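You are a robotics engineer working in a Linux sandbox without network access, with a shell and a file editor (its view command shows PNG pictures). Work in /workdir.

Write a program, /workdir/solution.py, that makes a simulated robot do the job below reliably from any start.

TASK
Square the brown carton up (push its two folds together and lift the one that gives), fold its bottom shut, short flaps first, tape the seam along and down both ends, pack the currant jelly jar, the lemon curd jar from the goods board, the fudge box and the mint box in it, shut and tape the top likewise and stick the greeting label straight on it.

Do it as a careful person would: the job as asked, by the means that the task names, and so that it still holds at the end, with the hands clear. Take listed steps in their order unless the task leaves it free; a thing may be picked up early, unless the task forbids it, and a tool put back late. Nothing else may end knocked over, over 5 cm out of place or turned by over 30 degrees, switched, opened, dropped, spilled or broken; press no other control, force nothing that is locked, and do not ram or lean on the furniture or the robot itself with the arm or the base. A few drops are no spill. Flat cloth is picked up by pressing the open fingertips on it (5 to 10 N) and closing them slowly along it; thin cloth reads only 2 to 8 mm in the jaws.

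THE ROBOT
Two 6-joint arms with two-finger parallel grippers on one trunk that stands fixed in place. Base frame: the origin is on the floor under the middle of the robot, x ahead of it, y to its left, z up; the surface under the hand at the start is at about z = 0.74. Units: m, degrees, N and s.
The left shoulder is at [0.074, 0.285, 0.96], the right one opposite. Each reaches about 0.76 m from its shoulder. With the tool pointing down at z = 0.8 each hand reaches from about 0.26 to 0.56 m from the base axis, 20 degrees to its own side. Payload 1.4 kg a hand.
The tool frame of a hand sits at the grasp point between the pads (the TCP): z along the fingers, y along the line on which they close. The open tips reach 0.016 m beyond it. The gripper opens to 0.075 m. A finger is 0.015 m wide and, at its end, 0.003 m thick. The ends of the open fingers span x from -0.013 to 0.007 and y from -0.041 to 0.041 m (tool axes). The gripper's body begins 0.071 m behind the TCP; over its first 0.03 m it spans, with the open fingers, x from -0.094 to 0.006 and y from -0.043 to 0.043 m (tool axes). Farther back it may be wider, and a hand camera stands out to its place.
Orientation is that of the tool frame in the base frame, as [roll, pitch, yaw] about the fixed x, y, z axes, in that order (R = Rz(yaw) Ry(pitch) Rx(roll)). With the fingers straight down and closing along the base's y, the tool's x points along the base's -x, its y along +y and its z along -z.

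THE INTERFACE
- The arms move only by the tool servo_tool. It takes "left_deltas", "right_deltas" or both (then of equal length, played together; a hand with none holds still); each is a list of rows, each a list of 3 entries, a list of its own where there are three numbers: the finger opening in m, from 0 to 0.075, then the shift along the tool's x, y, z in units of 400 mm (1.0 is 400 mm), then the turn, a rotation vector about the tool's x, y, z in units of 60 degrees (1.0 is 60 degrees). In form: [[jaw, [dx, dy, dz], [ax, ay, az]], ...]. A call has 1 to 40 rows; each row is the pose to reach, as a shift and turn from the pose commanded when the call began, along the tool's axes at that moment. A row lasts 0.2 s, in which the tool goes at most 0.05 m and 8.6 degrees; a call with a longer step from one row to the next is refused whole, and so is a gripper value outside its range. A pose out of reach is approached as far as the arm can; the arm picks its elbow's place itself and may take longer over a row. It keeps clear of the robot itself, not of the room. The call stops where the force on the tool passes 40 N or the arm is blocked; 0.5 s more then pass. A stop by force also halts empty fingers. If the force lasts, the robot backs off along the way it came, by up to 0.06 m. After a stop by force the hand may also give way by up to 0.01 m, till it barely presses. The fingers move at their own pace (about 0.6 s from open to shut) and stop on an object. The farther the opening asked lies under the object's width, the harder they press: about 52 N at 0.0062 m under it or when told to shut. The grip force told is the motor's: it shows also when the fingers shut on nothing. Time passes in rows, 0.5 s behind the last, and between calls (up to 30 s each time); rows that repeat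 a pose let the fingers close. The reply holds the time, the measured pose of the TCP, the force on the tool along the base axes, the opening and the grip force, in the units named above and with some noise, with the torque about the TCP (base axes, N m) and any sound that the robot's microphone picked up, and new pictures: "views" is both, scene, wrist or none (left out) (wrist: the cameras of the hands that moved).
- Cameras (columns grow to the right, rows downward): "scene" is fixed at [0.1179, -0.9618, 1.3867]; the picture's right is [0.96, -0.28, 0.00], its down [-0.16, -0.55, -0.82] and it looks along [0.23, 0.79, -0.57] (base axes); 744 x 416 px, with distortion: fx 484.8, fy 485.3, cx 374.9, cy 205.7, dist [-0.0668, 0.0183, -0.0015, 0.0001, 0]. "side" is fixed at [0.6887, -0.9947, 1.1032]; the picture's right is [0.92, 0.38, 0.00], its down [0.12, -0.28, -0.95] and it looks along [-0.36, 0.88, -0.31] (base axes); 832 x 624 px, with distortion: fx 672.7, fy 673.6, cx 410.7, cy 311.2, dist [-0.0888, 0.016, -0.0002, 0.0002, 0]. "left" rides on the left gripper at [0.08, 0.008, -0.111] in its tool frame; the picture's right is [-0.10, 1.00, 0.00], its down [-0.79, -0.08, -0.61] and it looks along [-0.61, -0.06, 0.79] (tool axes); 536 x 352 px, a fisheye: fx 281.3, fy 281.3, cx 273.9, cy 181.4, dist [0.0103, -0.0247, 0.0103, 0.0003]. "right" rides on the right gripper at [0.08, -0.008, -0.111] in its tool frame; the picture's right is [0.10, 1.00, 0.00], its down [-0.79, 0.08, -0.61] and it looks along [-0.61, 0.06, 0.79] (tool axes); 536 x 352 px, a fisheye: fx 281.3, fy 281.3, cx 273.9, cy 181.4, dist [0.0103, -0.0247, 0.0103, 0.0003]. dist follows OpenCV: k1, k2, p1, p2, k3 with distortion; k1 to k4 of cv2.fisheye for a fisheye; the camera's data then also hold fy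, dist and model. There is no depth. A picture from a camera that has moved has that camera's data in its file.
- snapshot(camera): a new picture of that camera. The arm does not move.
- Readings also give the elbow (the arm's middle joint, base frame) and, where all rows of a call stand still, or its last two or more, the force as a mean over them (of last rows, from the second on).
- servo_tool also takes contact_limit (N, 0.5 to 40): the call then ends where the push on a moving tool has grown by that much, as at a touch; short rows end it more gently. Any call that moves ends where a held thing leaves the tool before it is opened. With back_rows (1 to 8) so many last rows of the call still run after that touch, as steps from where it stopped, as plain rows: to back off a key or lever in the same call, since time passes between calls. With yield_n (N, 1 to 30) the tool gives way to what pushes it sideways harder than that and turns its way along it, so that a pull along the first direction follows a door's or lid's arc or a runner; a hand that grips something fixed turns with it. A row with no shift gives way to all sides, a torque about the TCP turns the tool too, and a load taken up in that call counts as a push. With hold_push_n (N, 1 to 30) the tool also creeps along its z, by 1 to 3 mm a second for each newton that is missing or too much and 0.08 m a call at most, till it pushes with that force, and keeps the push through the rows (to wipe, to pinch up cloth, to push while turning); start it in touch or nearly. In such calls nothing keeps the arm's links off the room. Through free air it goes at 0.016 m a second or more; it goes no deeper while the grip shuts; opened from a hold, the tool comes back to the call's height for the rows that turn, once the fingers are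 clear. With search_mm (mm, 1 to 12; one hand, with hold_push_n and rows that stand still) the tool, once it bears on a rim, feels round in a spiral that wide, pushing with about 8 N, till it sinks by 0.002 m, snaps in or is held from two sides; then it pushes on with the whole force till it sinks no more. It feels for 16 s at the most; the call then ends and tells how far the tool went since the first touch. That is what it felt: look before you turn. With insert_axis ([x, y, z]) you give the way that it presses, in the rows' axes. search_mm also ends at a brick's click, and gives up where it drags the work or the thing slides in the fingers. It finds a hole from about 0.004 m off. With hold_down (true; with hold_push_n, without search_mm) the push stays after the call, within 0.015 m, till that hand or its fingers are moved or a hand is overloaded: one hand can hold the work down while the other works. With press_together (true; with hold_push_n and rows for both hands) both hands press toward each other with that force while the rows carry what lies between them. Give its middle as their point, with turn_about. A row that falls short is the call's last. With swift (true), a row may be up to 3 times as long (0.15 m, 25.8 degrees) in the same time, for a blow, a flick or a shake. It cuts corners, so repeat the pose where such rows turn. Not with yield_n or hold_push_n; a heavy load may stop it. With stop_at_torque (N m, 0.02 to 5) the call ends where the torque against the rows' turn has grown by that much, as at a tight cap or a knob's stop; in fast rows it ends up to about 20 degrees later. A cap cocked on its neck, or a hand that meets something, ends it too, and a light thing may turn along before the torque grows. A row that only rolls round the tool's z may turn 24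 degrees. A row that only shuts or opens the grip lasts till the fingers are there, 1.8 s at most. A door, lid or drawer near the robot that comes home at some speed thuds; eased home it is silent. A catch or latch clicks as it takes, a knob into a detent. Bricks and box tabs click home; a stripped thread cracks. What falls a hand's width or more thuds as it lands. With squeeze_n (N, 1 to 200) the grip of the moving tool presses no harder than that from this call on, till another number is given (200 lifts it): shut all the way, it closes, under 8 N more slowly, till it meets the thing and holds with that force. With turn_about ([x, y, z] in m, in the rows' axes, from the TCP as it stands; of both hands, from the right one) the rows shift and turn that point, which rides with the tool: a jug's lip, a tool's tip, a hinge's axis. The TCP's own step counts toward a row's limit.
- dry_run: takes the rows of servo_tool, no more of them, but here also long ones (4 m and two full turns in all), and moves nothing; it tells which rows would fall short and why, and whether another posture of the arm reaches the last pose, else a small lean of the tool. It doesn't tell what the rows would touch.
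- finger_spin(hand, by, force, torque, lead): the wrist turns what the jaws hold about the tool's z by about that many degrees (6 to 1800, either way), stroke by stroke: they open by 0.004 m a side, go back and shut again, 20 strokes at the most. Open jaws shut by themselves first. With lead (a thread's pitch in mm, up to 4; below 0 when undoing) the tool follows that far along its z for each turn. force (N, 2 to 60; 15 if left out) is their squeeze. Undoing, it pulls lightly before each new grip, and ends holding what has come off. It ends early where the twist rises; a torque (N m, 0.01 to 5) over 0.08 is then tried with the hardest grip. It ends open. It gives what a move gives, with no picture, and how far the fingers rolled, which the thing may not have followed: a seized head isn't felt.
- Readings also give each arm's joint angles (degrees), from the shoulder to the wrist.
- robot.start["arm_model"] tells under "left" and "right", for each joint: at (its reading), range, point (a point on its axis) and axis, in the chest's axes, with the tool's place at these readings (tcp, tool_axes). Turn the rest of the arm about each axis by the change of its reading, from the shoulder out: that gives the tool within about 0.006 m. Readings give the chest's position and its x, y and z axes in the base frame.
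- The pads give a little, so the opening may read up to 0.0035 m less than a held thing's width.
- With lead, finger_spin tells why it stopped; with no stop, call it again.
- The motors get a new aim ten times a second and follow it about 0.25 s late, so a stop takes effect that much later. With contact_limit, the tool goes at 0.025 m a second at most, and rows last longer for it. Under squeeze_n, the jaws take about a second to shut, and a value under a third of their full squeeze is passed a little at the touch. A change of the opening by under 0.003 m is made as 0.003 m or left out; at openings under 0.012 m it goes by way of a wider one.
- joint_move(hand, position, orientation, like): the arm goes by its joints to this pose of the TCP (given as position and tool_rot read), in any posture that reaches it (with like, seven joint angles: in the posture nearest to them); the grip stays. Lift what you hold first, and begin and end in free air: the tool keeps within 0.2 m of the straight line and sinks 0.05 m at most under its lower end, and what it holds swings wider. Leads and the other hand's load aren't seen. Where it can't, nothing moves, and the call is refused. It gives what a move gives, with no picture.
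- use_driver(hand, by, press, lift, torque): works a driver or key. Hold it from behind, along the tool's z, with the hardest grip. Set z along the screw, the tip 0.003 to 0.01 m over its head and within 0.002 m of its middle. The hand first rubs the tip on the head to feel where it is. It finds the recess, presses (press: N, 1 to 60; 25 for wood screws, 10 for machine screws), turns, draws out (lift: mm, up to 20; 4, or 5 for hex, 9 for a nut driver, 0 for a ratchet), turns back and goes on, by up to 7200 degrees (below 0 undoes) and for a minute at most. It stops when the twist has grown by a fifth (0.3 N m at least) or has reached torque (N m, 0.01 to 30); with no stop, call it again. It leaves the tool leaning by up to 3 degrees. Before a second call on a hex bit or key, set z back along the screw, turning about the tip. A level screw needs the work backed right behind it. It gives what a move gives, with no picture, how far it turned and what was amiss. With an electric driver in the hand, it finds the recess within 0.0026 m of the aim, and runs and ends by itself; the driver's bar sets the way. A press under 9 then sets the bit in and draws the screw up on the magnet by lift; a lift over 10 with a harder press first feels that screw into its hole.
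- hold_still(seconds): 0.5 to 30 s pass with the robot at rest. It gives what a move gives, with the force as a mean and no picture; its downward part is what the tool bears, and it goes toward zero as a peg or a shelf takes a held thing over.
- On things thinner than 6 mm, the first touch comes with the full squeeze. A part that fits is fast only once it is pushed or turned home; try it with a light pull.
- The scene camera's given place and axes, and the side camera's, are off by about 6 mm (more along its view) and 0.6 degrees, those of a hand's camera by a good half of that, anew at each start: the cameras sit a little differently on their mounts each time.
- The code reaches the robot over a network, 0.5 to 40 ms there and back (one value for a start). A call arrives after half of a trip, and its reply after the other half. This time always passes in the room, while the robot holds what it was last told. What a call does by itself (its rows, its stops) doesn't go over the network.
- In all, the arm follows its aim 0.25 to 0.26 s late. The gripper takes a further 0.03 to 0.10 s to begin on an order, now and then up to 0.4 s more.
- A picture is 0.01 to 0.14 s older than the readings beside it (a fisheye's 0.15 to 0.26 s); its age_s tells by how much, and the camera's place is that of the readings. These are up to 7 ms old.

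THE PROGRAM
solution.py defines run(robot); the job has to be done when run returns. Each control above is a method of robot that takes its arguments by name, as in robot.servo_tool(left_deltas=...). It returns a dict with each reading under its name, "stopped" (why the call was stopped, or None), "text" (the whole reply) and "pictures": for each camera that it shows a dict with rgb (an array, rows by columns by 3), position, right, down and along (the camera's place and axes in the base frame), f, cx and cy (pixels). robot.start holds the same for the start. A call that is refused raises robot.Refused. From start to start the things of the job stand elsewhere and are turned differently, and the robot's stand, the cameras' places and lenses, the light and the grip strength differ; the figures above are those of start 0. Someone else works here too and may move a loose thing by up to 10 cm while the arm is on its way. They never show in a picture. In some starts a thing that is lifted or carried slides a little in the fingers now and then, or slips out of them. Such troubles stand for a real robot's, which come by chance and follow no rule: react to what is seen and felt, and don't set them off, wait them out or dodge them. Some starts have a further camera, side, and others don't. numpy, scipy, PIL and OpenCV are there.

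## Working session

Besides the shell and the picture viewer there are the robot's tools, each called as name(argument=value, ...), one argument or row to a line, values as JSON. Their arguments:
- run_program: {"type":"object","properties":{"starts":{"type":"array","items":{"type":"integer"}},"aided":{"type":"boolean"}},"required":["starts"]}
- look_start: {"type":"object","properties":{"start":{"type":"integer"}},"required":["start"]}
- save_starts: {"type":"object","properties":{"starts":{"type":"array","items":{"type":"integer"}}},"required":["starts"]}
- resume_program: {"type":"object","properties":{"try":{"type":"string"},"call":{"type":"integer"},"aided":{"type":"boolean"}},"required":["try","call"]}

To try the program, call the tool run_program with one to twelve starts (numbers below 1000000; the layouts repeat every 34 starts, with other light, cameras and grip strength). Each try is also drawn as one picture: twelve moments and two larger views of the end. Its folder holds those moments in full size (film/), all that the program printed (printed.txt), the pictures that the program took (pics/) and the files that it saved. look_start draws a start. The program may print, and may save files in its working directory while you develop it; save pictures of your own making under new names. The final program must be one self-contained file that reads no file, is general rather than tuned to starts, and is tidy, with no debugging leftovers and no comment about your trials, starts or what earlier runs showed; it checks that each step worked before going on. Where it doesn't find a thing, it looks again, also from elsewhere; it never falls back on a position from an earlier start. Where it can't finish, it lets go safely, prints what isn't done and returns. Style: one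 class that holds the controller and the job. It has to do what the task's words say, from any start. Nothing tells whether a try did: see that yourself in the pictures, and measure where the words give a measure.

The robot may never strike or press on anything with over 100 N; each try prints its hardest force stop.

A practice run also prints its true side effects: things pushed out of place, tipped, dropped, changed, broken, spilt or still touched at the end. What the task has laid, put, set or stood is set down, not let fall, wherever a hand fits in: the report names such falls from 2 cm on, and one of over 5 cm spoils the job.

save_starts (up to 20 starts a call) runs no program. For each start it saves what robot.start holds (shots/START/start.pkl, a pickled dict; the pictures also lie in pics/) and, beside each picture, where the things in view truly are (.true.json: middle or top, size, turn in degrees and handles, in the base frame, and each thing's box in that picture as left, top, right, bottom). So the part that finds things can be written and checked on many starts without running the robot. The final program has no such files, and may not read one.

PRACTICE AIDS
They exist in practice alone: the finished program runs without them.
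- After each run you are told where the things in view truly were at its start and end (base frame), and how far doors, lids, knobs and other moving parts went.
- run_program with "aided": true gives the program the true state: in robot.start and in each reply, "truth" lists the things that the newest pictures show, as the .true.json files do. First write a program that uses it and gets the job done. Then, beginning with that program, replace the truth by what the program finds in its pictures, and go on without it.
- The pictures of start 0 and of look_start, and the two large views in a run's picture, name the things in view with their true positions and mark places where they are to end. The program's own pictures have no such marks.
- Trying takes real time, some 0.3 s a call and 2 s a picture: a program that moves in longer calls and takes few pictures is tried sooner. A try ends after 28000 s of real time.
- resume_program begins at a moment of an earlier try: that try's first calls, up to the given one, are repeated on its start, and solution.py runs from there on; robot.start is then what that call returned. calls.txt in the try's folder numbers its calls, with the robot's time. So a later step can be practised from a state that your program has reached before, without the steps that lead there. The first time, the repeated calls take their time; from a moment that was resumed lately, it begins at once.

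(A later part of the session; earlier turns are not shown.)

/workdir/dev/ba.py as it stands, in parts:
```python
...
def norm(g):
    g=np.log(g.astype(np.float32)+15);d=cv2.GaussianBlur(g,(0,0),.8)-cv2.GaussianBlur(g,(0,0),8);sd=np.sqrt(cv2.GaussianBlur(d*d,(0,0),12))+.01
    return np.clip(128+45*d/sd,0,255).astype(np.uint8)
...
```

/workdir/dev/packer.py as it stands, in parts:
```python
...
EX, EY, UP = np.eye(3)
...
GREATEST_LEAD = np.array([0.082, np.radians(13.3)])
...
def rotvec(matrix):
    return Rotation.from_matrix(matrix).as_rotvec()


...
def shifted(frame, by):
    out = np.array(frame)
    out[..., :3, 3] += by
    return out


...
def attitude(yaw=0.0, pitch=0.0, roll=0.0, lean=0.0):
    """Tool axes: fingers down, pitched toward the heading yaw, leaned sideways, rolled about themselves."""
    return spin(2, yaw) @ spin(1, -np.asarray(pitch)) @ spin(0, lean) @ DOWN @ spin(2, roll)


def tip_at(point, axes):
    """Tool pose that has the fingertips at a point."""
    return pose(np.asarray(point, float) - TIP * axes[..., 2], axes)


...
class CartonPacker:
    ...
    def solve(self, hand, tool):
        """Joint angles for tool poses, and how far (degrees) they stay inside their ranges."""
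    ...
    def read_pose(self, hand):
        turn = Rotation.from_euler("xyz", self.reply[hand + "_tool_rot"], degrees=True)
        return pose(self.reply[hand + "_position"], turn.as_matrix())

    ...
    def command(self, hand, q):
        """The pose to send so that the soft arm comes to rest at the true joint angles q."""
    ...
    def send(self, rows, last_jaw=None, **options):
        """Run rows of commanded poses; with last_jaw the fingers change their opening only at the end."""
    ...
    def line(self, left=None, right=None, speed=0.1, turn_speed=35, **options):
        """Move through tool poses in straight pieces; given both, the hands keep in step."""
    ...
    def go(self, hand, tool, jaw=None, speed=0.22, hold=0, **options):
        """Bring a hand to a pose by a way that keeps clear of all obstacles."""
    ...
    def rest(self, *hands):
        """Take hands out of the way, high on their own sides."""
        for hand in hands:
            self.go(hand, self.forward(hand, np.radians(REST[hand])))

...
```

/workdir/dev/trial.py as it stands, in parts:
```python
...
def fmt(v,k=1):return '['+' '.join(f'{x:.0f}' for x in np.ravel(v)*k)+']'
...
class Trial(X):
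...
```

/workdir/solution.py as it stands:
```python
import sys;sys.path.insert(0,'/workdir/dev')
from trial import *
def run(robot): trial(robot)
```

```bash
cd /workdir; sed -n 1,125p src/10_kin.py; cat src/78_turn.py
```

```text
    # ------------------------------------------------------------------ kinematics

    def chain(self, hand, q):
        """Tool pose, joint places and joint axes for joint angles of any leading shape."""
        q = np.asarray(q, float)
        side, d = SIDE[hand], np.degrees(q)
        turn = spin(2, side * d[..., 0])
        out, across = turn[..., 0], turn[..., 1]

        def link(length, angle):
            return length * (np.sin(angle)[..., None] * out + np.cos(angle)[..., None] * UP)

        shoulder = self.base[hand] + SHOULDER_OUT * out + SHOULDER_Z * UP
        elbow = shoulder + link(UPPER_ARM, q[..., 1])
        wrist = elbow + link(FOREARM, q[..., 1] + q[..., 2] - CROOK)
        centre = wrist + link(WRIST, q[..., 1:4].sum(-1))
        pitched = turn @ spin(1, d[..., 1:4].sum(-1) - 180)
        axes = pitched @ spin(0, side * (90 - d[..., 4])) @ DOWN @ spin(2, side * d[..., 5])
        places = np.stack([shoulder - SHOULDER_OUT * out, shoulder, elbow, wrist, centre, centre], -2)
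        turns = np.stack([side * turn[..., 2], *[across] * 3, -side * pitched[..., 0], side * axes[..., 2]], -2)
        stand = self.stand[hand]
        return stand @ pose(centre + axes @ WRIST_TO_TCP, axes), place(stand, places), turns @ stand[:3, :3].T

    def forward(self, hand, q):
        return self.chain(hand, q)[0]

    def solve(self, hand, tool):
        """Joint angles for tool poses, and how far (degrees) they stay inside their ranges."""
        tool = inverse(self.stand[hand]) @ tool
        side, axes = SIDE[hand], tool[..., :3, :3]
        centre = tool[..., :3, 3] - axes @ WRIST_TO_TCP - self.base[hand]
        azimuth = np.arctan2(centre[..., 1], centre[..., 0])
        local = np.swapaxes(spin(2, np.degrees(azimuth)), -1, -2) @ axes
        q5 = np.arccos(np.clip(side * local[..., 1, 2], -1, 1))
        pitch = np.arctan2(local[..., 0, 2], local[..., 2, 2]) % (2 * np.pi)
        r = np.hypot(centre[..., 0], centre[..., 1]) - SHOULDER_OUT - WRIST * np.sin(pitch)
        z = centre[..., 2] - SHOULDER_Z - WRIST * np.cos(pitch)
        cosine = (r * r + z * z - UPPER_ARM ** 2 - FOREARM ** 2) / (2 * UPPER_ARM * FOREARM)
        bend = np.arccos(np.clip(cosine, -1, 1))
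        q2 = np.arctan2(r, z) - np.arctan2(FOREARM * np.sin(bend), UPPER_ARM + FOREARM * np.cos(bend))
        rest = spin(1, np.degrees(pitch) - 180) @ spin(0, side * (90 - np.degrees(q5))) @ DOWN
        roll = np.swapaxes(rest, -1, -2) @ local
        q6 = side * np.arctan2(roll[..., 1, 0], roll[..., 0, 0])
        q = np.stack([side * azimuth, q2, bend + CROOK, pitch - q2 - bend - CROOK, q5, q6], -1)
        read = q - self.offset[hand]
        margin = np.degrees(np.minimum(read - WORKING_RANGE[:, 0], WORKING_RANGE[:, 1] - read).min(-1))
        return q, margin - 200 * np.maximum(cosine - 1, 0)

    def jacobian(self, hand, q):
        tool, places, turns = self.chain(hand, q)
        return np.vstack([np.cross(turns, tool[:3, 3] - places).T, turns.T])

    def read_pose(self, hand):
        turn = Rotation.from_euler("xyz", self.reply[hand + "_tool_rot"], degrees=True)
        return pose(self.reply[hand + "_position"], turn.as_matrix())

    def joints(self, hand):
        """True joint angles now."""
        read = self.solve(hand, self.stand[hand] @ self.read_pose(hand))[0]
        return read + self.offset[hand] + self.give(hand, read)

    def give(self, hand, q):
        """What the joints yield beyond their motors, to weight and to play."""
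        tool, places, turns = self.chain(hand, q)
        weights = [(1.2, (places[1] + places[2]) / 2, 1), (1.0, (places[2] + places[3]) / 2, 2),
                   (0.6, places[4], 3), (0.8, place(tool, [-0.03, 0, -0.1]), 5)]
        torque = sum(-9.81 * mass * np.cross(turns, centre - places)[:, 2] * (np.arange(6) <= last)
                     for mass, centre, last in weights)
        return JOINT_FLEX * (torque - self.burden(hand, q)) - JOINT_PLAY * self.sense[hand]

    def burden(self, hand, q):
        """Joint torques that bear the hand's load and make its push."""
        tool, places, turns = self.chain(hand, q)
        forces = [(self.push[hand], self.bearing[hand])]
        if self.load[hand] is not None:
            forces.append((9.81 * self.load[hand].mass * UP, self.load[hand].centre))
        return sum(np.cross(turns, place(tool, point) - places) @ force for force, point in forces)

    def tool(self, hand):
        """True tool pose now."""
        return self.forward(hand, self.joints(hand))

    def aimed(self, hand):
        """The tool pose last asked for."""
        return self.forward(hand, self.goal[hand])

    def width(self, hand):
        return self.reply[hand + "_width"]

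    # ------------------------------------------------------------------ clearance

    @staticmethod
    def hand_balls(jaw):
        """Balls (x, y, z, radius in tool axes) that cover the gripper; the fingertips come first."""
        finger = [(0, 0.0015, 0.012, 0.003), (-0.004, 0.0015, 0.004, 0.004), (0.002, 0.002, -0.008, 0.004),
                  (-0.018, 0.002, -0.008, 0.004), (0, 0.003, -0.022, 0.006), (-0.015, 0.003, -0.022, 0.006),
                  (-0.031, 0.003, -0.022, 0.006)]
        finger += [(x, 0.009, -0.04, 0.009) for x in (-0.003, -0.025, -0.047)]
        finger += [(x, 0.019, -0.058, 0.01) for x in np.linspace(-0.004, -0.084, 5)]
        balls = [(x, s * (jaw / 2 + y), z, r) for x, y, z, r in finger for s in (-1, 1)]
        balls += [(x, y, -0.07, 0.012) for x in np.linspace(-0.006, -0.082, 4) for y in (-0.032, 0, 0.032)]
        balls += [(-0.085, 0, -0.097, 0.015)] + [(-0.044, 0, z, 0.031) for z in (-0.1, -0.13, -0.16)]
        balls += [(x, 0, -0.128, 0.009) for x in (0, 0.02, 0.04, 0.06)] + [(0.087, 0, -0.12, 0.02)]
        return np.array(balls)

    def arm_balls(self, hand, q, jaw=None, skip=0):
        """Centres and radii of balls that cover the hand, its load and the arm."""
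        tool, places, turns = self.chain(hand, q)
        local = self.hand_balls(self.jaw[hand] if jaw is None else jaw)[skip:]
        if self.load[hand] is not None:
            local = np.vstack([local, self.load[hand].balls])
        centres = place(tool, local[:, :3])
        shoulder, elbow, wrist, centre = (places[..., i, :] for i in range(1, 5))
        motor = -SIDE[hand] * turns[..., 4, :]
        arm = [(centre + 0.045 * motor, 0.036), (centre + 0.068 * motor, 0.035), (wrist, 0.045),
               ((wrist + centre) / 2, 0.035), (0.35 * shoulder + 0.65 * elbow, 0.04)]
        crook = elbow + 0.057 * (wrist - elbow) + 0.231 * np.cross(wrist - elbow, turns[..., 2, :])
        arm += [(elbow + across * turns[..., 2, :], 0.052) for across in (-0.015, 0.015)]
        arm += [(crook + (wrist - crook) * t, 0.042) for t in (0, 0.17, 0.34, 0.51, 0.68, 0.85)]
        return (np.concatenate([centres, np.stack([p for p, _ in arm], -2)], -2),
                np.r_[local[:, 3], [r for _, r in arm]])

    @staticmethod
    def distance(points, box):
        p = np.abs((points - box.frame[:3, 3]) @ box.frame[:3, :3]) - box.half

    # ------------------------------------------------------------------ moving the taped carton

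    def plan_pinch(self, middles, alongs, half=0.11):
        """Fingertip poses on two opposite walls, leaning enough to grip, that follow the point between them."""
        plan = SimpleNamespace(worth=np.inf, tools={}, middles=middles, alongs=alongs)
        turn, roll, lean = options(np.arange(-90, 91, 7.5), [1, -1], np.radians([48, 53]))
        bulk = block(pose(np.mean(middles, 0), aim(UP, alongs[len(alongs) // 2])), [2 * half - 0.004, 0.3, 0.26])
        for hand in HANDS:
            inward = SIDE[hand] * np.array(alongs)
            down = spin(0, turn) @ -UP
            axes = aim(np.outer(np.cos(lean), EX) + np.sin(lean)[:, None] * down, roll[:, None] * np.cross(down, EX))
            tools = tip_at(middles - half * inward, aim(UP, inward) @ axes[:, None])
            before, after = (shifted(tools[:, [k]], -0.018 * inward[k]) for k in (0, -1))
            tools = np.concatenate([before, tools, after], 1)
            best, worth = self.choose(hand, tools, 0.00002 * np.abs(turn) + 0.02 * lean, 0.01, jaw=0, skip=FINGERTIPS,
                                      ignore=("carton",) + self.packed, other=False, extra=[bulk])
            plan.tools[hand], plan.worth = tools[best], min(plan.worth, worth)
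        return plan

    def pinch(self, plan):
        """Press a fingertip on each of two walls and move the carton by them."""
        tools, middles, alongs = self.feasible(plan, "hold the carton by its walls").tools, plan.middles, plan.alongs
        self.make_way("left", tools["left"])
        for hand in HANDS:
            self.go(hand, tools[hand][0], 0)
        self.settle(*HANDS)
        self.line(*(tools[h][1] for h in HANDS), speed=0.02)
        self.lean(**{h: 7 * SIDE[h] * alongs[0] for h in HANDS})
        for k in range(1, len(middles)):
            lift = 0.5 * UP * (middles[k][2] > middles[k - 1][2] - 0.001)
            friction = {h: 0.3 * len(self.packed) * unit((tools[h][k + 1] - tools[h][k])[:3, 3] + 1e-9) for h in HANDS}
            self.line(*(tools[h][k + 1] for h in HANDS), speed=0.04,
                      push={h: 7 * SIDE[h] * alongs[k] + lift + friction[h] for h in HANDS})
        self.lean(left=0 * UP, right=0 * UP)
        self.line(*(tools[h][-1] for h in HANDS), speed=0.04)

    def shove(self, target):
        """Slide the standing carton toward a frame, turning it by 30 degrees at most."""
        frame = self.at["carton"]
        turn = np.clip(wrap(heading(target[:3, 0]) - heading(frame[:3, 0]), 180), -30, 30)
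        goal = pose(np.r_[target[:2, 3], frame[2, 3]], spin(2, turn) @ frame[:3, :3])
        plans = []
        for share, (axis, half) in itertools.product((1, 0.7, 0.4), ((0, 0.11), (1, 0.08))):
            if abs(frame[2, axis]) < 0.2:
                way = np.array([blend(frame, goal, t * share) for t in (0, 0.5, 1)])
                along = unit(way[:, :3, axis] * np.sign(frame[1, axis]) * [1, 1, 0])
                plan = self.plan_pinch(way[:, :3, 3] - 0.02 * abs(frame[2, 2]) * UP, along, half)
                plans.append((min(plan.worth, 0.002) + 0.015 * share - 0.001 * axis, plan, way[-1]))
        _, plan, goal = max(plans, key=lambda entry: entry[0])
        self.pinch(plan)
        self.inspect(goal)

    @staticmethod
    def tipped(frame, quarters):
        """The frame of the carton with a shut bottom after quarter turns about its seam."""
        axes = frame[:3, :3] @ spin(0, 90 * quarters)
        return pose(np.r_[frame[:2, 3], TABLE + (RIM, WIDTH / 2 + CARD, SHUT)[round(axes[2, 2]) + 1]], axes)

    def turn_over(self):
        """Stand the carton on its bottom: lifted by its ends off the middle, it tips over one edge after another."""
        for attempt in range(7):
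            frame, home = self.at["carton"], self.work_places("top")[0][0]
            if frame[2, 2] > 0.9:
                return self.bring("top")
            along = unit(frame[:3, 0] * np.sign(frame[1, 0]) * [1, 1, 0])
            if frame[2, 2] < -0.9:
                onward, pivot, edge, carry = np.cross(along, UP), (-0.052, -0.008), (WIDTH / 2 + CARD, -RIM), 0.08
            else:
                onward, pivot, edge, carry = -frame[:3, 2], (-0.038, -0.022), (SHUT, -WIDTH / 2 - CARD), 0.045
            arm = np.subtract(edge, pivot)
            start = frame[:3, 3] + pivot[0] * onward + pivot[1] * UP
            high, low = TABLE + np.hypot(*arm) + 0.01, TABLE + arm[0]
            way = [(0, start[2]), ((carry - 0.05) / 2, high), (carry - 0.05, high), (carry, (high + low) / 2),
                   (carry, low - 0.002)]
            middles = np.array([np.r_[start[:2] + ahead * onward[:2], z] for ahead, z in way])
            plan = self.plan_pinch(middles, [along] * len(way))
            if plan.worth < 0.003 or np.linalg.norm((frame - home)[:2, 3]) > 0.08:
                self.shove(pose(home[:3, 3], spin(2, 112)))
                continue
            self.pinch(plan)
            quarter = round(np.cross(UP, onward) @ frame[:3, 0])
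            frame = shifted(frame, (carry + pivot[0] - pivot[1]) * onward)
            self.inspect(self.tipped(frame, quarter), otherwise=[self.tipped(frame, k * quarter) for k in (0, 2, 3)])
        raise RuntimeError("the carton does not turn over")
```

```bash
cd /workdir; cat > dev/e_block.py <<'E'
import sys;sys.path.insert(0,'/workdir/dev')
from trial import *
import packer
def run(robot):
    b=Trial(robot);h='left';packer.GREATEST_LEAD[:]=[1,1];me=int(os.getcwd().split('_start')[-1])
    b.rest('right')
    def state(sent,r):
        R=b.read_pose(h);return f"o{np.linalg.norm((sent-R)[:3,3])*1e3:.0f}{fmt((sent-R)[:3,3],1e3)}/{np.degrees(np.linalg.norm(rotvec(sent[:3,:3]@R[:3,:3].T))):.1f} q{fmt(np.degrees(b.solve(h,sent)[0]-b.solve(h,R)[0]))} F{fmt(r[h+'_ft_force'])}"
    cases={3:[('joint',[.42,.40],attitude(-20,38)),('joint',[.42,.40],attitude(-50,49,90)),('joint',[.38,.40],attitude(0,5))],
           37:[('pos',[.42,.40],attitude(-20,38)),('pos',[.42,.40],attitude(-50,49,90)),('joint',[.50,.40],attitude(10,60))]}[me]
    for kind,xy,axes in cases:
        T=tip_at(np.r_[xy,.742],axes);print('CASE',kind,xy,fmt(np.degrees(b.solve(h,T)[0])))
        b.go(h,shifted(T,.03*UP),0);b.line(left=T,speed=.03);last=[]
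        for k in range(30):
            if kind=='joint':
                b.push[h]=-(3+.7*k)*UP;want=b.command(h,b.goal[h])
            else:want=shifted(b.command(h,b.goal[h]),-(.03+.005*k)*UP)
            R0=b.read_pose(h);r0=b.reply
            pre=state(want,r0)
            ok=b.send({h:[want]*3})
            if not ok:
                print(*last[-3:],sep='\n');print('BLOCK at',k,pre,b.reply['stopped'] or '');break
            last.append(f'{k} '+state(want,b.reply))
        else:print('never',*last[-2:],sep='\n')
        b.push[h]=np.zeros(3);b.line(left=shifted(T,.04*UP))
E
echo "import sys;sys.path.insert(0,'/workdir/dev')
from e_block import *" > solution.py
```

```text
(no output)
```

run_program(
  starts=[3,37],
  aided=true,
)

```text
start 3: the program crashed; ended at 43 s after 34 calls; force stops 0; side effects: none; picture: runs/088_start3/film.png
truly, at the start (base frame, m): brown carton middle [0.469, -0.156, 0.742], turned -86.0 degrees; currant jelly jar middle [0.5, 0.061, 0.784], turned 170.0 degrees; brown carton inside top [0.425, -0.159, 0.818], turned -86.0 degrees; lemon curd jar middle [0.411, 0.077, 0.784], turned 170.0 degrees; fudge box middle [0.516, 0.155, 0.769], turned 170.0 degrees; mint box middle [0.427, 0.17, 0.769], turned 170.0 degrees; greeting label middle [0.71, 0.081, 0.815], turned -79.0 degrees; brown carton left bottom flap middle [0.382, -0.132, 0.748], turned to 0.0 degrees (shut 90.0, open 0.0); brown carton front bottom flap middle [0.38, -0.162, 0.742], turned to 0.0 degrees (shut 90.0, open 0.0); brown carton left wall middle [0.467, -0.126, 0.748], turned to 2.0 degrees (shut 90.0, open 0.0); brown carton back bottom flap middle [0.391, -0.312, 0.751], turned to 0.0 degrees (shut 90.0, open 0.0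); brown carton right bottom flap middle [0.397, -0.341, 0.744], turned to -0.0 degrees (shut 90.0, open 0.0); brown carton left top flap middle [0.552, -0.12, 0.748], turned to 0.0 degrees (shut 90.0, open 0.0); goods board middle [0.463, 0.115, 0.744], turned 170.0 degrees; brown carton back wall middle [0.479, -0.305, 0.751], turned to 178.0 degrees (shut 90.0, open 0.0); brown carton front top flap middle [0.558, -0.15, 0.742], turned to 0.0 degrees (shut 90.0, open 0.0)
truly, at the end (base frame, m): brown carton middle [0.469, -0.156, 0.742], turned -86.0 degrees; currant jelly jar middle [0.5, 0.061, 0.784], turned 170.0 degrees; brown carton inside top [0.425, -0.159, 0.818], turned -86.0 degrees; lemon curd jar middle [0.411, 0.077, 0.784], turned 170.0 degrees; fudge box middle [0.516, 0.155, 0.769], turned 170.0 degrees; mint box middle [0.427, 0.17, 0.769], turned 170.0 degrees; greeting label middle [0.71, 0.081, 0.815], turned -79.0 degrees; brown carton right bottom flap middle [0.397, -0.341, 0.744], turned to -0.0 degrees (shut 90.0, open 0.0); brown carton back bottom flap middle [0.391, -0.312, 0.751], turned to 0.0 degrees (shut 90.0, open 0.0); goods board middle [0.463, 0.115, 0.744], turned 170.0 degrees; brown carton right wall middle [0.482, -0.336, 0.744], turned to 2.0 degrees (shut 90.0, open 0.0); red tape gun middle [0.548, -0.52, 0.769], turned -5.0 degrees; brown carton back wall middle [0.479, -0.305, 0.751], turned to 178.0 degrees (shut 90.0, open 0.0); brown carton right top flap middle [0.566, -0.33, 0.744], turned to -0.0 degrees (shut 90.0, open 0.0); brown carton back top flap middle [0.568, -0.299, 0.751], turned to 0.0 degrees (shut 90.0, open 0.0); brown carton front bottom flap middle [0.38, -0.162, 0.742], turned to 0.0 degrees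 (shut 90.0, open 0.0)
truly, parts that move: brown carton left bottom flap turns from 90 (shut) to 0 (open) degrees: 0 at the start, 0 to 0 on the way, 0 at the end; brown carton front bottom flap turns from 90 (shut) to 0 (open) degrees: 0 at the start, 0 to 0 on the way, 0 at the end; brown carton left wall turns from 90 (shut) to 0 (open) degrees: 2 at the start, 2 to 2 on the way, 2 at the end; brown carton back bottom flap turns from 90 (shut) to 0 (open) degrees: 0 at the start, 0 to 0 on the way, 0 at the end; brown carton right bottom flap turns from 90 (shut) to 0 (open) degrees: -0 at the start, -0 to -0 on the way, -0 at the end; brown carton left top flap turns from 90 (shut) to 0 (open) degrees: 0 at the start, 0 to 0 on the way, 0 at the end; brown carton back wall turns from 90 (shut) to 0 (open) degrees: 178 at the start, 178 to 178 on the way, 178 at the end; brown carton front top flap turns from 90 (shut) to 0 (open) degrees: 0 at the start, 0 to 0 on the way, 0 at the end
CASE joint [0.42, 0.4] [-24 29 134 -12 65 -37]
never
28 o24[-20 -11 -6]/4.5 q[0 1 1 3 -1 -0] F[0 1 4]
29 o26[-22 -12 -6]/5.0 q[0 1 1 3 -1 -0] F[1 2 3]
CASE joint [0.42, 0.4] [-37 39 130 7 41 -175]
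Traceback (most recent call last):
  File "/workdir/dev/e_block.py", line 13, in run
    b.go(h,shifted(T,.03*UP),0);b.line(left=T,speed=.03);last=[]
    ~~~~^^^^^^^^^^^^^^^^^^^^^^^
  File "/workdir/dev/packer.py", line 635, in go
    raise RuntimeError(f"a place is out of the {hand} arm's reach")
RuntimeError: a place is out of the left arm's reach

start 37: the program crashed; ended at 41 s after 34 calls; force stops 0; side effects: none; picture: runs/088_start37/film.png
truly, at the start (base frame, m): brown carton middle [0.469, -0.156, 0.742], turned -86.0 degrees; currant jelly jar middle [0.5, 0.061, 0.784], turned 170.0 degrees; brown carton inside top [0.425, -0.159, 0.818], turned -86.0 degrees; lemon curd jar middle [0.411, 0.077, 0.784], turned 170.0 degrees; fudge box middle [0.516, 0.155, 0.769], turned 170.0 degrees; mint box middle [0.427, 0.17, 0.769], turned 170.0 degrees; greeting label middle [0.71, 0.081, 0.815], turned -79.0 degrees; brown carton left bottom flap middle [0.382, -0.132, 0.748], turned to 0.0 degrees (shut 90.0, open 0.0); brown carton front bottom flap middle [0.38, -0.162, 0.742], turned to 0.0 degrees (shut 90.0, open 0.0); brown carton left wall middle [0.467, -0.126, 0.748], turned to 2.0 degrees (shut 90.0, open 0.0); brown carton back bottom flap middle [0.391, -0.312, 0.751], turned to 0.0 degrees (shut 90.0, open 0.0); brown carton right bottom flap middle [0.397, -0.341, 0.744], turned to -0.0 degrees (shut 90.0, open 0.0); brown carton back wall middle [0.479, -0.305, 0.751], turned to 178.0 degrees (shut 90.0, open 0.0); brown carton left top flap middle [0.552, -0.12, 0.748], turned to 0.0 degrees (shut 90.0, open 0.0); brown carton front top flap middle [0.558, -0.15, 0.742], turned to 0.0 degrees (shut 90.0, open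 0.0); brown carton right wall middle [0.482, -0.336, 0.744], turned to 2.0 degrees (shut 90.0, open 0.0)
truly, at the end (base frame, m): brown carton middle [0.469, -0.156, 0.742], turned -86.0 degrees; currant jelly jar middle [0.5, 0.061, 0.784], turned 170.0 degrees; brown carton inside top [0.425, -0.159, 0.818], turned -86.0 degrees; lemon curd jar middle [0.411, 0.077, 0.784], turned 170.0 degrees; fudge box middle [0.516, 0.155, 0.769], turned 170.0 degrees; mint box middle [0.427, 0.17, 0.769], turned 170.0 degrees; greeting label middle [0.71, 0.081, 0.815], turned -79.0 degrees; brown carton right bottom flap middle [0.397, -0.341, 0.744], turned to -0.0 degrees (shut 90.0, open 0.0); brown carton back bottom flap middle [0.391, -0.312, 0.751], turned to 0.0 degrees (shut 90.0, open 0.0); goods board middle [0.463, 0.115, 0.744], turned 170.0 degrees; brown carton right wall middle [0.482, -0.336, 0.744], turned to 2.0 degrees (shut 90.0, open 0.0); red tape gun middle [0.548, -0.52, 0.769], turned -5.0 degrees; brown carton back wall middle [0.479, -0.305, 0.751], turned to 178.0 degrees (shut 90.0, open 0.0); brown carton right top flap middle [0.566, -0.33, 0.744], turned to -0.0 degrees (shut 90.0, open 0.0); brown carton back top flap middle [0.568, -0.299, 0.751], turned to 0.0 degrees (shut 90.0, open 0.0); brown carton front bottom flap middle [0.38, -0.162, 0.742], turned to 0.0 degrees (shut 90.0, open 0.0)
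truly, parts that move: brown carton left bottom flap turns from 90 (shut) to 0 (open) degrees: 0 at the start, 0 to 0 on the way, 0 at the end; brown carton front bottom flap turns from 90 (shut) to 0 (open) degrees: 0 at the start, 0 to 0 on the way, 0 at the end; brown carton left wall turns from 90 (shut) to 0 (open) degrees: 2 at the start, 2 to 2 on the way, 2 at the end; brown carton back bottom flap turns from 90 (shut) to 0 (open) degrees: 0 at the start, 0 to 0 on the way, 0 at the end; brown carton right bottom flap turns from 90 (shut) to 0 (open) degrees: -0 at the start, -0 to -0 on the way, -0 at the end; brown carton back wall turns from 90 (shut) to 0 (open) degrees: 178 at the start, 178 to 178 on the way, 178 at the end; brown carton left top flap turns from 90 (shut) to 0 (open) degrees: 0 at the start, 0 to 0 on the way, 0 at the end; brown carton front top flap turns from 90 (shut) to 0 (open) degrees: 0 at the start, 0 to 0 on the way, 0 at the end
CASE pos [0.42, 0.4] [-24 29 134 -12 65 -37]
never
28 o57[-37 -16 -40]/10.1 q[2 4 -1 6 6 -2] F[-11 6 19]
29 o62[-40 -15 -45]/11.4 q[3 5 -1 6 7 -2] F[-13 6 21]
CASE pos [0.42, 0.4] [-37 39 130 7 41 -175]
Traceback (most recent call last):
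  File "/workdir/dev/e_block.py", line 13, in run
    b.go(h,shifted(T,.03*UP),0);b.line(left=T,speed=.03);last=[]
    ~~~~^^^^^^^^^^^^^^^^^^^^^^^
  File "/workdir/dev/packer.py", line 635, in go
    raise RuntimeError(f"a place is out of the {hand} arm's reach")
RuntimeError: a place is out of the left arm's reach
```

View /workdir/runs/088_start3/film.png

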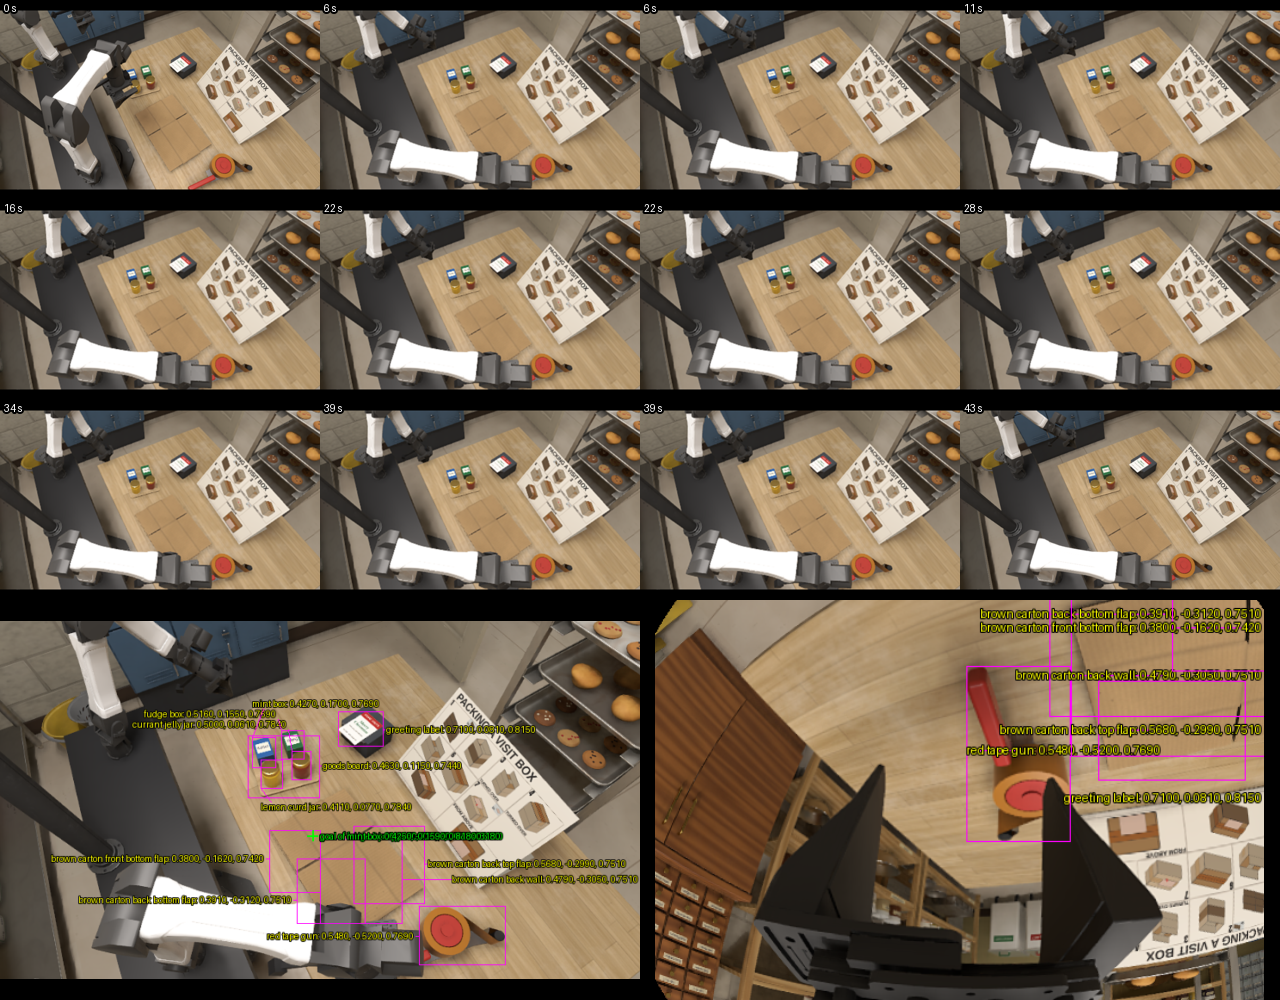

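```bash
cd /workdir; python3 - <<'E'
import re
s=open('dev/e_block.py').read()
s=s[:s.index("    cases=")]+"""    cases={3:[('joint',[.40,-.145],attitude(-49,38)),('joint',[.40,-.145],attitude(-49,50)),('joint',[.40,-.1],attitude(0,5))],
           37:[('pos',[.40,-.145],attitude(-49,38)),('joint',[.40,-.145],attitude(-90,49,90)),('joint',[.40,-.145],attitude(-90,49,-90))]}[me]
"""+s[s.index("    for kind"):].replace('.742]','.75]').replace("        b.go(h","        if b.solve(h,T)[1]<0:print('unreach');continue\n        b.go(h")
open('dev/e_block.py','w').write(s)
E
```

```text
(no output)
```

run_program(
  starts=[3,37],
  aided=true,
)

```text
start 3: the program ran to its end; ended at 50 s after 39 calls; force stops 0; side effects: none; picture: runs/089_start3/film.png
truly, at the start (base frame, m): brown carton middle [0.469, -0.156, 0.742], turned -86.0 degrees; currant jelly jar middle [0.5, 0.061, 0.784], turned 170.0 degrees; brown carton inside top [0.425, -0.159, 0.818], turned -86.0 degrees; lemon curd jar middle [0.411, 0.077, 0.784], turned 170.0 degrees; fudge box middle [0.516, 0.155, 0.769], turned 170.0 degrees; mint box middle [0.427, 0.17, 0.769], turned 170.0 degrees; greeting label middle [0.71, 0.081, 0.815], turned -79.0 degrees; brown carton left bottom flap middle [0.382, -0.132, 0.748], turned to 0.0 degrees (shut 90.0, open 0.0); brown carton front bottom flap middle [0.38, -0.162, 0.742], turned to 0.0 degrees (shut 90.0, open 0.0); brown carton left wall middle [0.467, -0.126, 0.748], turned to 2.0 degrees (shut 90.0, open 0.0); brown carton back bottom flap middle [0.391, -0.312, 0.751], turned to 0.0 degrees (shut 90.0, open 0.0); brown carton right bottom flap middle [0.397, -0.341, 0.744], turned to -0.0 degrees (shut 90.0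, open 0.0); brown carton left top flap middle [0.552, -0.12, 0.748], turned to 0.0 degrees (shut 90.0, open 0.0); goods board middle [0.463, 0.115, 0.744], turned 170.0 degrees; brown carton back wall middle [0.479, -0.305, 0.751], turned to 178.0 degrees (shut 90.0, open 0.0); brown carton front top flap middle [0.558, -0.15, 0.742], turned to 0.0 degrees (shut 90.0, open 0.0)
truly, at the end (base frame, m): brown carton middle [0.47, -0.156, 0.742], turned -86.0 degrees; currant jelly jar middle [0.5, 0.061, 0.784], turned 170.0 degrees; brown carton inside top [0.425, -0.16, 0.818], turned -86.0 degrees; lemon curd jar middle [0.411, 0.077, 0.784], turned 170.0 degrees; fudge box middle [0.516, 0.155, 0.769], turned 170.0 degrees; mint box middle [0.427, 0.17, 0.769], turned 170.0 degrees; greeting label middle [0.71, 0.081, 0.815], turned -79.0 degrees; brown carton left bottom flap middle [0.383, -0.132, 0.748], turned to 0.4 degrees (shut 90.0, open 0.0); brown carton front bottom flap middle [0.381, -0.163, 0.742], turned to 0.0 degrees (shut 90.0, open 0.0); brown carton left wall middle [0.467, -0.126, 0.748], turned to 2.0 degrees (shut 90.0, open 0.0); brown carton back bottom flap middle [0.391, -0.312, 0.751], turned to 0.0 degrees (shut 90.0, open 0.0); brown carton left top flap middle [0.552, -0.12, 0.748], turned to 0.0 degrees (shut 90.0, open 0.0); brown carton front top flap middle [0.558, -0.15, 0.742], turned to 0.0 degrees (shut 90.0, open 0.0); brown carton back wall middle [0.48, -0.306, 0.751], turned to 178.0 degrees (shut 90.0, open 0.0); brown carton right bottom flap middle [0.397, -0.342, 0.744], turned to 0.0 degrees (shut 90.0, open 0.0); brown carton right wall middle [0.482, -0.336, 0.744], turned to 2.0 degrees (shut 90.0, open 0.0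)
truly, parts that move: brown carton left bottom flap turns from 90 (shut) to 0 (open) degrees: 0 at the start, 0 to 0.4 on the way, 0.4 at the end; brown carton front bottom flap turns from 90 (shut) to 0 (open) degrees: 0 at the start, 0 to 0.1 on the way, 0 at the end; brown carton left wall turns from 90 (shut) to 0 (open) degrees: 2 at the start, 2 to 2 on the way, 2 at the end; brown carton back bottom flap turns from 90 (shut) to 0 (open) degrees: 0 at the start, 0 to 0 on the way, 0 at the end; brown carton right bottom flap turns from 90 (shut) to 0 (open) degrees: -0 at the start, -0 to -0 on the way, 0 at the end; brown carton left top flap turns from 90 (shut) to 0 (open) degrees: 0 at the start, 0 to 0 on the way, 0 at the end; brown carton back wall turns from 90 (shut) to 0 (open) degrees: 178 at the start, 178 to 178 on the way, 178 at the end; brown carton front top flap turns from 90 (shut) to 0 (open) degrees: 0 at the start, 0 to 0 on the way, 0 at the end
CASE joint [0.4, -0.145] [53 53 86 4 93 3]
13 o97[-43 56 -67]/15.5 q[0 5 3 8 -0 0] F[-1 2 13]
14 o103[-45 60 -70]/16.5 q[-0 5 3 8 -0 0] F[-1 1 14]
15 o108[-48 63 -72]/17.3 q[-0 6 3 9 -1 0] F[-2 2 15]
BLOCK at 16 o113[-51 67 -76]/18.3 q[-0 6 3 9 -1 0] F[-2 2 15] 
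CASE joint [0.4, -0.145] [54 49 101 -20 93 3]
7 o71[-31 39 -52]/11.9 q[0 3 2 7 -0 0] F[-2 2 8]
8 o78[-34 43 -56]/12.8 q[0 3 2 7 -0 0] F[-1 1 9]
9 o85[-37 48 -60]/14.1 q[0 4 2 8 -0 -0] F[-1 2 9]
BLOCK at 10 o92[-40 52 -64]/15.3 q[0 4 2 9 -1 -0] F[-1 2 9] 
CASE joint [0.4, -0.1] [47 85 14 78 94 47]
unreach

start 37: the program ran to its end; ended at 53 s after 42 calls; force stops 0; side effects: none; picture: runs/089_start37/film.png
truly, at the start (base frame, m): brown carton middle [0.469, -0.156, 0.742], turned -86.0 degrees; currant jelly jar middle [0.5, 0.061, 0.784], turned 170.0 degrees; brown carton inside top [0.425, -0.159, 0.818], turned -86.0 degrees; lemon curd jar middle [0.411, 0.077, 0.784], turned 170.0 degrees; fudge box middle [0.516, 0.155, 0.769], turned 170.0 degrees; mint box middle [0.427, 0.17, 0.769], turned 170.0 degrees; greeting label middle [0.71, 0.081, 0.815], turned -79.0 degrees; brown carton left bottom flap middle [0.382, -0.132, 0.748], turned to 0.0 degrees (shut 90.0, open 0.0); brown carton front bottom flap middle [0.38, -0.162, 0.742], turned to 0.0 degrees (shut 90.0, open 0.0); brown carton left wall middle [0.467, -0.126, 0.748], turned to 2.0 degrees (shut 90.0, open 0.0); brown carton back bottom flap middle [0.391, -0.312, 0.751], turned to 0.0 degrees (shut 90.0, open 0.0); brown carton right bottom flap middle [0.397, -0.341, 0.744], turned to -0.0 degrees (shut 90.0, open 0.0); brown carton back wall middle [0.479, -0.305, 0.751], turned to 178.0 degrees (shut 90.0, open 0.0); brown carton left top flap middle [0.552, -0.12, 0.748], turned to 0.0 degrees (shut 90.0, open 0.0); brown carton front top flap middle [0.558, -0.15, 0.742], turned to 0.0 degrees (shut 90.0, open 0.0); brown carton right wall middle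 [0.482, -0.336, 0.744], turned to 2.0 degrees (shut 90.0, open 0.0)
truly, at the end (base frame, m): brown carton middle [0.479, -0.169, 0.742], turned -86.0 degrees; currant jelly jar middle [0.5, 0.061, 0.784], turned 170.0 degrees; brown carton inside top [0.434, -0.172, 0.818], turned -86.0 degrees; lemon curd jar middle [0.411, 0.077, 0.784], turned 170.0 degrees; fudge box middle [0.516, 0.155, 0.769], turned 170.0 degrees; mint box middle [0.427, 0.17, 0.769], turned 170.0 degrees; greeting label middle [0.71, 0.081, 0.815], turned -79.0 degrees; brown carton left bottom flap middle [0.392, -0.145, 0.748], turned to 0.4 degrees (shut 90.0, open 0.0); brown carton front bottom flap middle [0.39, -0.175, 0.742], turned to -0.0 degrees (shut 90.0, open 0.0); brown carton left wall middle [0.476, -0.139, 0.748], turned to 2.0 degrees (shut 90.0, open 0.0); brown carton left top flap middle [0.561, -0.132, 0.748], turned to 0.0 degrees (shut 90.0, open 0.0); brown carton front top flap middle [0.567, -0.162, 0.742], turned to 0.0 degrees (shut 90.0, open 0.0); brown carton back bottom flap middle [0.402, -0.325, 0.751], turned to 0.0 degrees (shut 90.0, open 0.0); brown carton back wall middle [0.49, -0.318, 0.751], turned to 178.0 degrees (shut 90.0, open 0.0); brown carton right bottom flap middle [0.408, -0.355, 0.744], turned to -0.0 degrees (shut 90.0, open 0.0); brown carton right wall middle [0.492, -0.348, 0.744], turned to 2.0 degrees (shut 90.0, open 0.0)
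truly, parts that move: brown carton left bottom flap turns from 90 (shut) to 0 (open) degrees: 0 at the start, 0 to 0.4 on the way, 0.4 at the end; brown carton front bottom flap turns from 90 (shut) to 0 (open) degrees: 0 at the start, 0 to 0 on the way, -0 at the end; brown carton left wall turns from 90 (shut) to 0 (open) degrees: 2 at the start, 2 to 2 on the way, 2 at the end; brown carton back bottom flap turns from 90 (shut) to 0 (open) degrees: 0 at the start, 0 to 0 on the way, 0 at the end; brown carton right bottom flap turns from 90 (shut) to 0 (open) degrees: -0 at the start, -0 to -0 on the way, -0 at the end; brown carton back wall turns from 90 (shut) to 0 (open) degrees: 178 at the start, 178 to 178 on the way, 178 at the end; brown carton left top flap turns from 90 (shut) to 0 (open) degrees: 0 at the start, 0 to 0 on the way, 0 at the end; brown carton front top flap turns from 90 (shut) to 0 (open) degrees: 0 at the start, 0 to 0 on the way, 0 at the end
CASE pos [0.4, -0.145] [53 53 86 4 93 3]
6 o70[-26 35 -54]/10.9 q[-0 3 1 6 0 0] F[-1 2 8]
7 o76[-28 38 -59]/11.8 q[-0 4 1 7 0 0] F[-1 2 7]
8 o82[-30 42 -64]/12.7 q[-0 4 1 7 -0 0] F[-1 2 8]
BLOCK at 9 o86[-30 42 -69]/12.7 q[-0 5 1 7 -0 0] F[-1 2 8] 
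CASE joint [0.4, -0.145] [46 51 105 -16 58 -122]
unreach
CASE joint [0.4, -0.145] [39 61 81 2 54 51]
17 o102[-32 52 -81]/16.6 q[-0 5 2 8 9 -3] F[-2 0 14]
18 o107[-33 56 -85]/17.3 q[-0 6 3 8 9 -3] F[-0 1 15]
19 o112[-36 59 -89]/18.2 q[-0 6 3 8 10 -3] F[0 2 16]
BLOCK at 20 o117[-38 62 -92]/19.2 q[-0 6 3 8 10 -3] F[0 2 16]
```

```bash
cd /workdir; cat > tmp/of.py <<'E'
import re,glob,numpy as np,collections
D=[]
for f in glob.glob('runs/087_start*/log.txt'):
    for l in open(f):
        for m in re.finditer(r'([lr])\[[-\d ]+\] e\[([-\d ]+)\] o(\d+)/(\d+) r\d+ w[\d.]+ F\[([-\d ]+)\] q\[([-\d ]+)\]',l):
            F=np.array(m[5].split(),float);D.append((l.split()[2],m[1],int(m[3]),int(m[4]),np.linalg.norm(F),m[5],m[6]))
print(len(D))
for d in sorted(D,key=lambda d:-(d[2]-3.9*d[4]))[:14]:print(d[:4],round(d[4],1),round(d[2]-3.9*d[4]),d[5:])
print()
for d in sorted(D,key=lambda d:-d[2])[:8]:print(d[:4],round(d[4],1),d[5:])
E
python3 tmp/of.py; grep -h "blocked" -A0 runs/089_start*/log.txt | cut -c1-250; grep -n "pinch" runs/087_start72/log.txt | head -14 | cut -c1-230
```

```text
788
('tape_along:1973', 'l', 87, 14) 8.1 56 ('-1 -0 8', '0 4 2 8 0 -0')
('tape_wall:1985', 'l', 87, 15) 8.1 55 ('1 1 8', '-0 4 3 9 3 -2')
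('tape_wall:1985', 'l', 93, 15) 10.1 54 ('1 1 10', '0 4 2 9 5 -2')
('tape_along:1973', 'l', 85, 15) 8.1 54 ('1 -0 8', '0 4 2 9 -0 0')
('tape_along:1975', 'l', 89, 15) 9.2 53 ('-0 2 9', '-0 4 3 8 -1 0')
('tape_along:1977', 'l', 88, 15) 9.0 53 ('-0 0 9', '0 4 2 9 0 -0')
('tack:2002', 'l', 88, 14) 9.0 53 ('0 0 9', '-0 4 3 8 -1 0')
('lay_tape:2026', 'l', 88, 15) 9.1 53 ('-0 1 9', '0 4 2 8 -0 1')
('tape_along:1975', 'l', 85, 15) 8.3 53 ('-1 2 8', '0 4 2 9 -0 0')
('tape_along:1973', 'l', 88, 14) 9.1 52 ('-1 1 9', '-0 4 3 8 -1 0')
('tack:2002', 'l', 87, 14) 9.0 52 ('0 -0 9', '0 4 2 8 0 -0')
('pinch:2111', 'l', 57, 11) 1.4 51 ('-1 1 -0', '0 -1 -2 -8 -1 -2')
('lay_tape:2026', 'l', 87, 15) 9.1 51 ('1 -1 9', '-0 4 2 9 3 -2')
('tape_along:1973', 'l', 86, 15) 9.0 51 ('0 0 9', '-0 4 2 9 -0 -0')

('fold_long:1763', 'l', 94, 19) 19.8 ('-2 8 18', '2 6 2 9 -2 4')
('tape_wall:1985', 'l', 93, 15) 11.0 ('0 0 11', '0 4 3 8 5 -2')
('tape_wall:1987', 'l', 93, 15) 12.1 ('-1 1 12', '-0 5 2 7 6 -2')
('tape_wall:1985', 'l', 93, 15) 10.1 ('1 1 10', '0 4 2 9 5 -2')
('lay_tape:2026', 'l', 93, 16) 11.2 ('2 -0 11', '0 4 2 9 5 -2')
('steady:1926', 'l', 92, 15) 11.4 ('-2 2 11', '0 4 3 7 5 -1')
('tape_wall:1987', 'l', 92, 15) 12.2 ('0 2 12', '0 5 2 7 6 -2')
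('tape_wall:1987', 'l', 92, 15) 12.0 ('1 0 12', '0 4 3 6 6 -2')
   [20] stopped in row 3 (left hand): the arm was blocked (hand on something outside); the commanded pose is now the measured one [] [0.1, -0.8, -0.1] [-0.7, -0.5, -0.2]
--
   [36] stopped in row 3 (left hand): the arm was blocked (hand on something outside); the commanded pose is now the measured one [] [1.3, 0.1, 0.0] [0.7, 0.1, -0.8]
--
   [13] stopped in row 3 (left hand): the arm was blocked (hand on something outside); the commanded pose is now the measured one [] [-0.2, -0.8, -0.7] [-1.0, -0.5, -0.2]
--
   [39] stopped in row 3 (left hand): the arm was blocked; the commanded pose is now the measured one [] [0.2, -0.6, 0.3] [-0.9, 0.0, 0.2]
238:[270] 586s pinch:2104 l[303 -103 860] e[1 1 1] o7/0 r0 w0.0 
239:[271] 589s pinch:2104 r[479 -290 857] e[-0 -1 -2] o3/1 r0 w0.0 
240:[273] 593s pinch:2106 l[313 -116 859] e[-1 1 -0] o3/0 r0 w0.0 r[467 -275 856] e[-1 1 -3] o5/1 r0 w0.0 
241:[274] 594s pinch:2107 l[312 -116 858] e[-2 2 -1] o54/10 r1 w0.0 F[-7 9 -1] q[-1 0 -2 -8 2 1] r[467 -274 857] e[-0 2 -2] o23/6 r0 w0.0 F[8 -6 -1] q[2 -0 1 5 2 -2] 
242:[275] 596s pinch:2111 l[326 -108 924] e[1 -1 -2] o57/11 r0 w0.0 F[-4 5 -2] q[-1 -1 -2 -7 1 1] r[481 -266 922] e[3 -1 -5] o22/5 r1 w0.0 F[6 -5 -3] q[2 -1 0 5 1 -1] 
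243:[276] 597s pinch:2111 l[337 -99 930] e[1 -2 3] o50/10 r1 w0.0 F[-3 0 -0] q[-1 -1 -1 -8 1 1] r[490 -258 927] e[2 -3 1] o23/6 r1 w0.0 F[1 -4 0] q[2 1 1 5 1 -1] 
244:[277] 600s pinch:2111 l[372 -61 897] e[-0 1 -1] o44/9 r1 w0.0 F[-4 5 1] q[-0 0 -1 -8 0 1] r[525 -220 900] e[0 1 2] o24/5 r0 w0.0 F[1 -4 -0] q[2 1 1 3 0 -1] 
245:[278] 601s pinch:2111 l[371 -60 868] e[-0 2 -0] o46/10 r1 w0.0 F[-4 4 2] q[-0 0 -1 -9 0 1] r[524 -219 874] e[-0 1 6] o29/6 r1 w0.0 F[4 -5 2] q[2 1 1 3 1 -1] 
246:[279] 602s pinch:2113 l[372 -61 869] e[0 2 0] o6/0 r0 w0.0 r[526 -219 870] e[1 1 2] o6/1 r1 w0.0 
247:[280] 603s pinch:2114 l[359 -48 866] e[-0 1 -3] o4/1 r1 w0.0 r[537 -234 871] e[0 -1 2] o4/1 r0 w0.0 
251:[285] 617s pinch:2104 l[365 -47 819] e[0 -1 0] o1/1 r0 w0.0 
252:[286] 623s pinch:2104 r[545 -227 819] e[-1 -0 0] o5/1 r0 w0.0 
253:[287] 625s pinch:2106 l[376 -58 819] e[-1 1 0] o4/1 r0 w0.0 r[532 -215 814] e[-1 -1 -4] o7/1 r0 w0.0 
254:[288] 626s pinch:2107 l[378 -55 818] e[0 3 -1] o38/9 r1 w0.0 F[-7 8 2] q[-0 -0 -2 -6 -3 1] r[531 -213 817] e[-1 1 -1] o24/5 r1 w0.0 F[0 -3 2] q[2 0 1 3 0 -1] 
```

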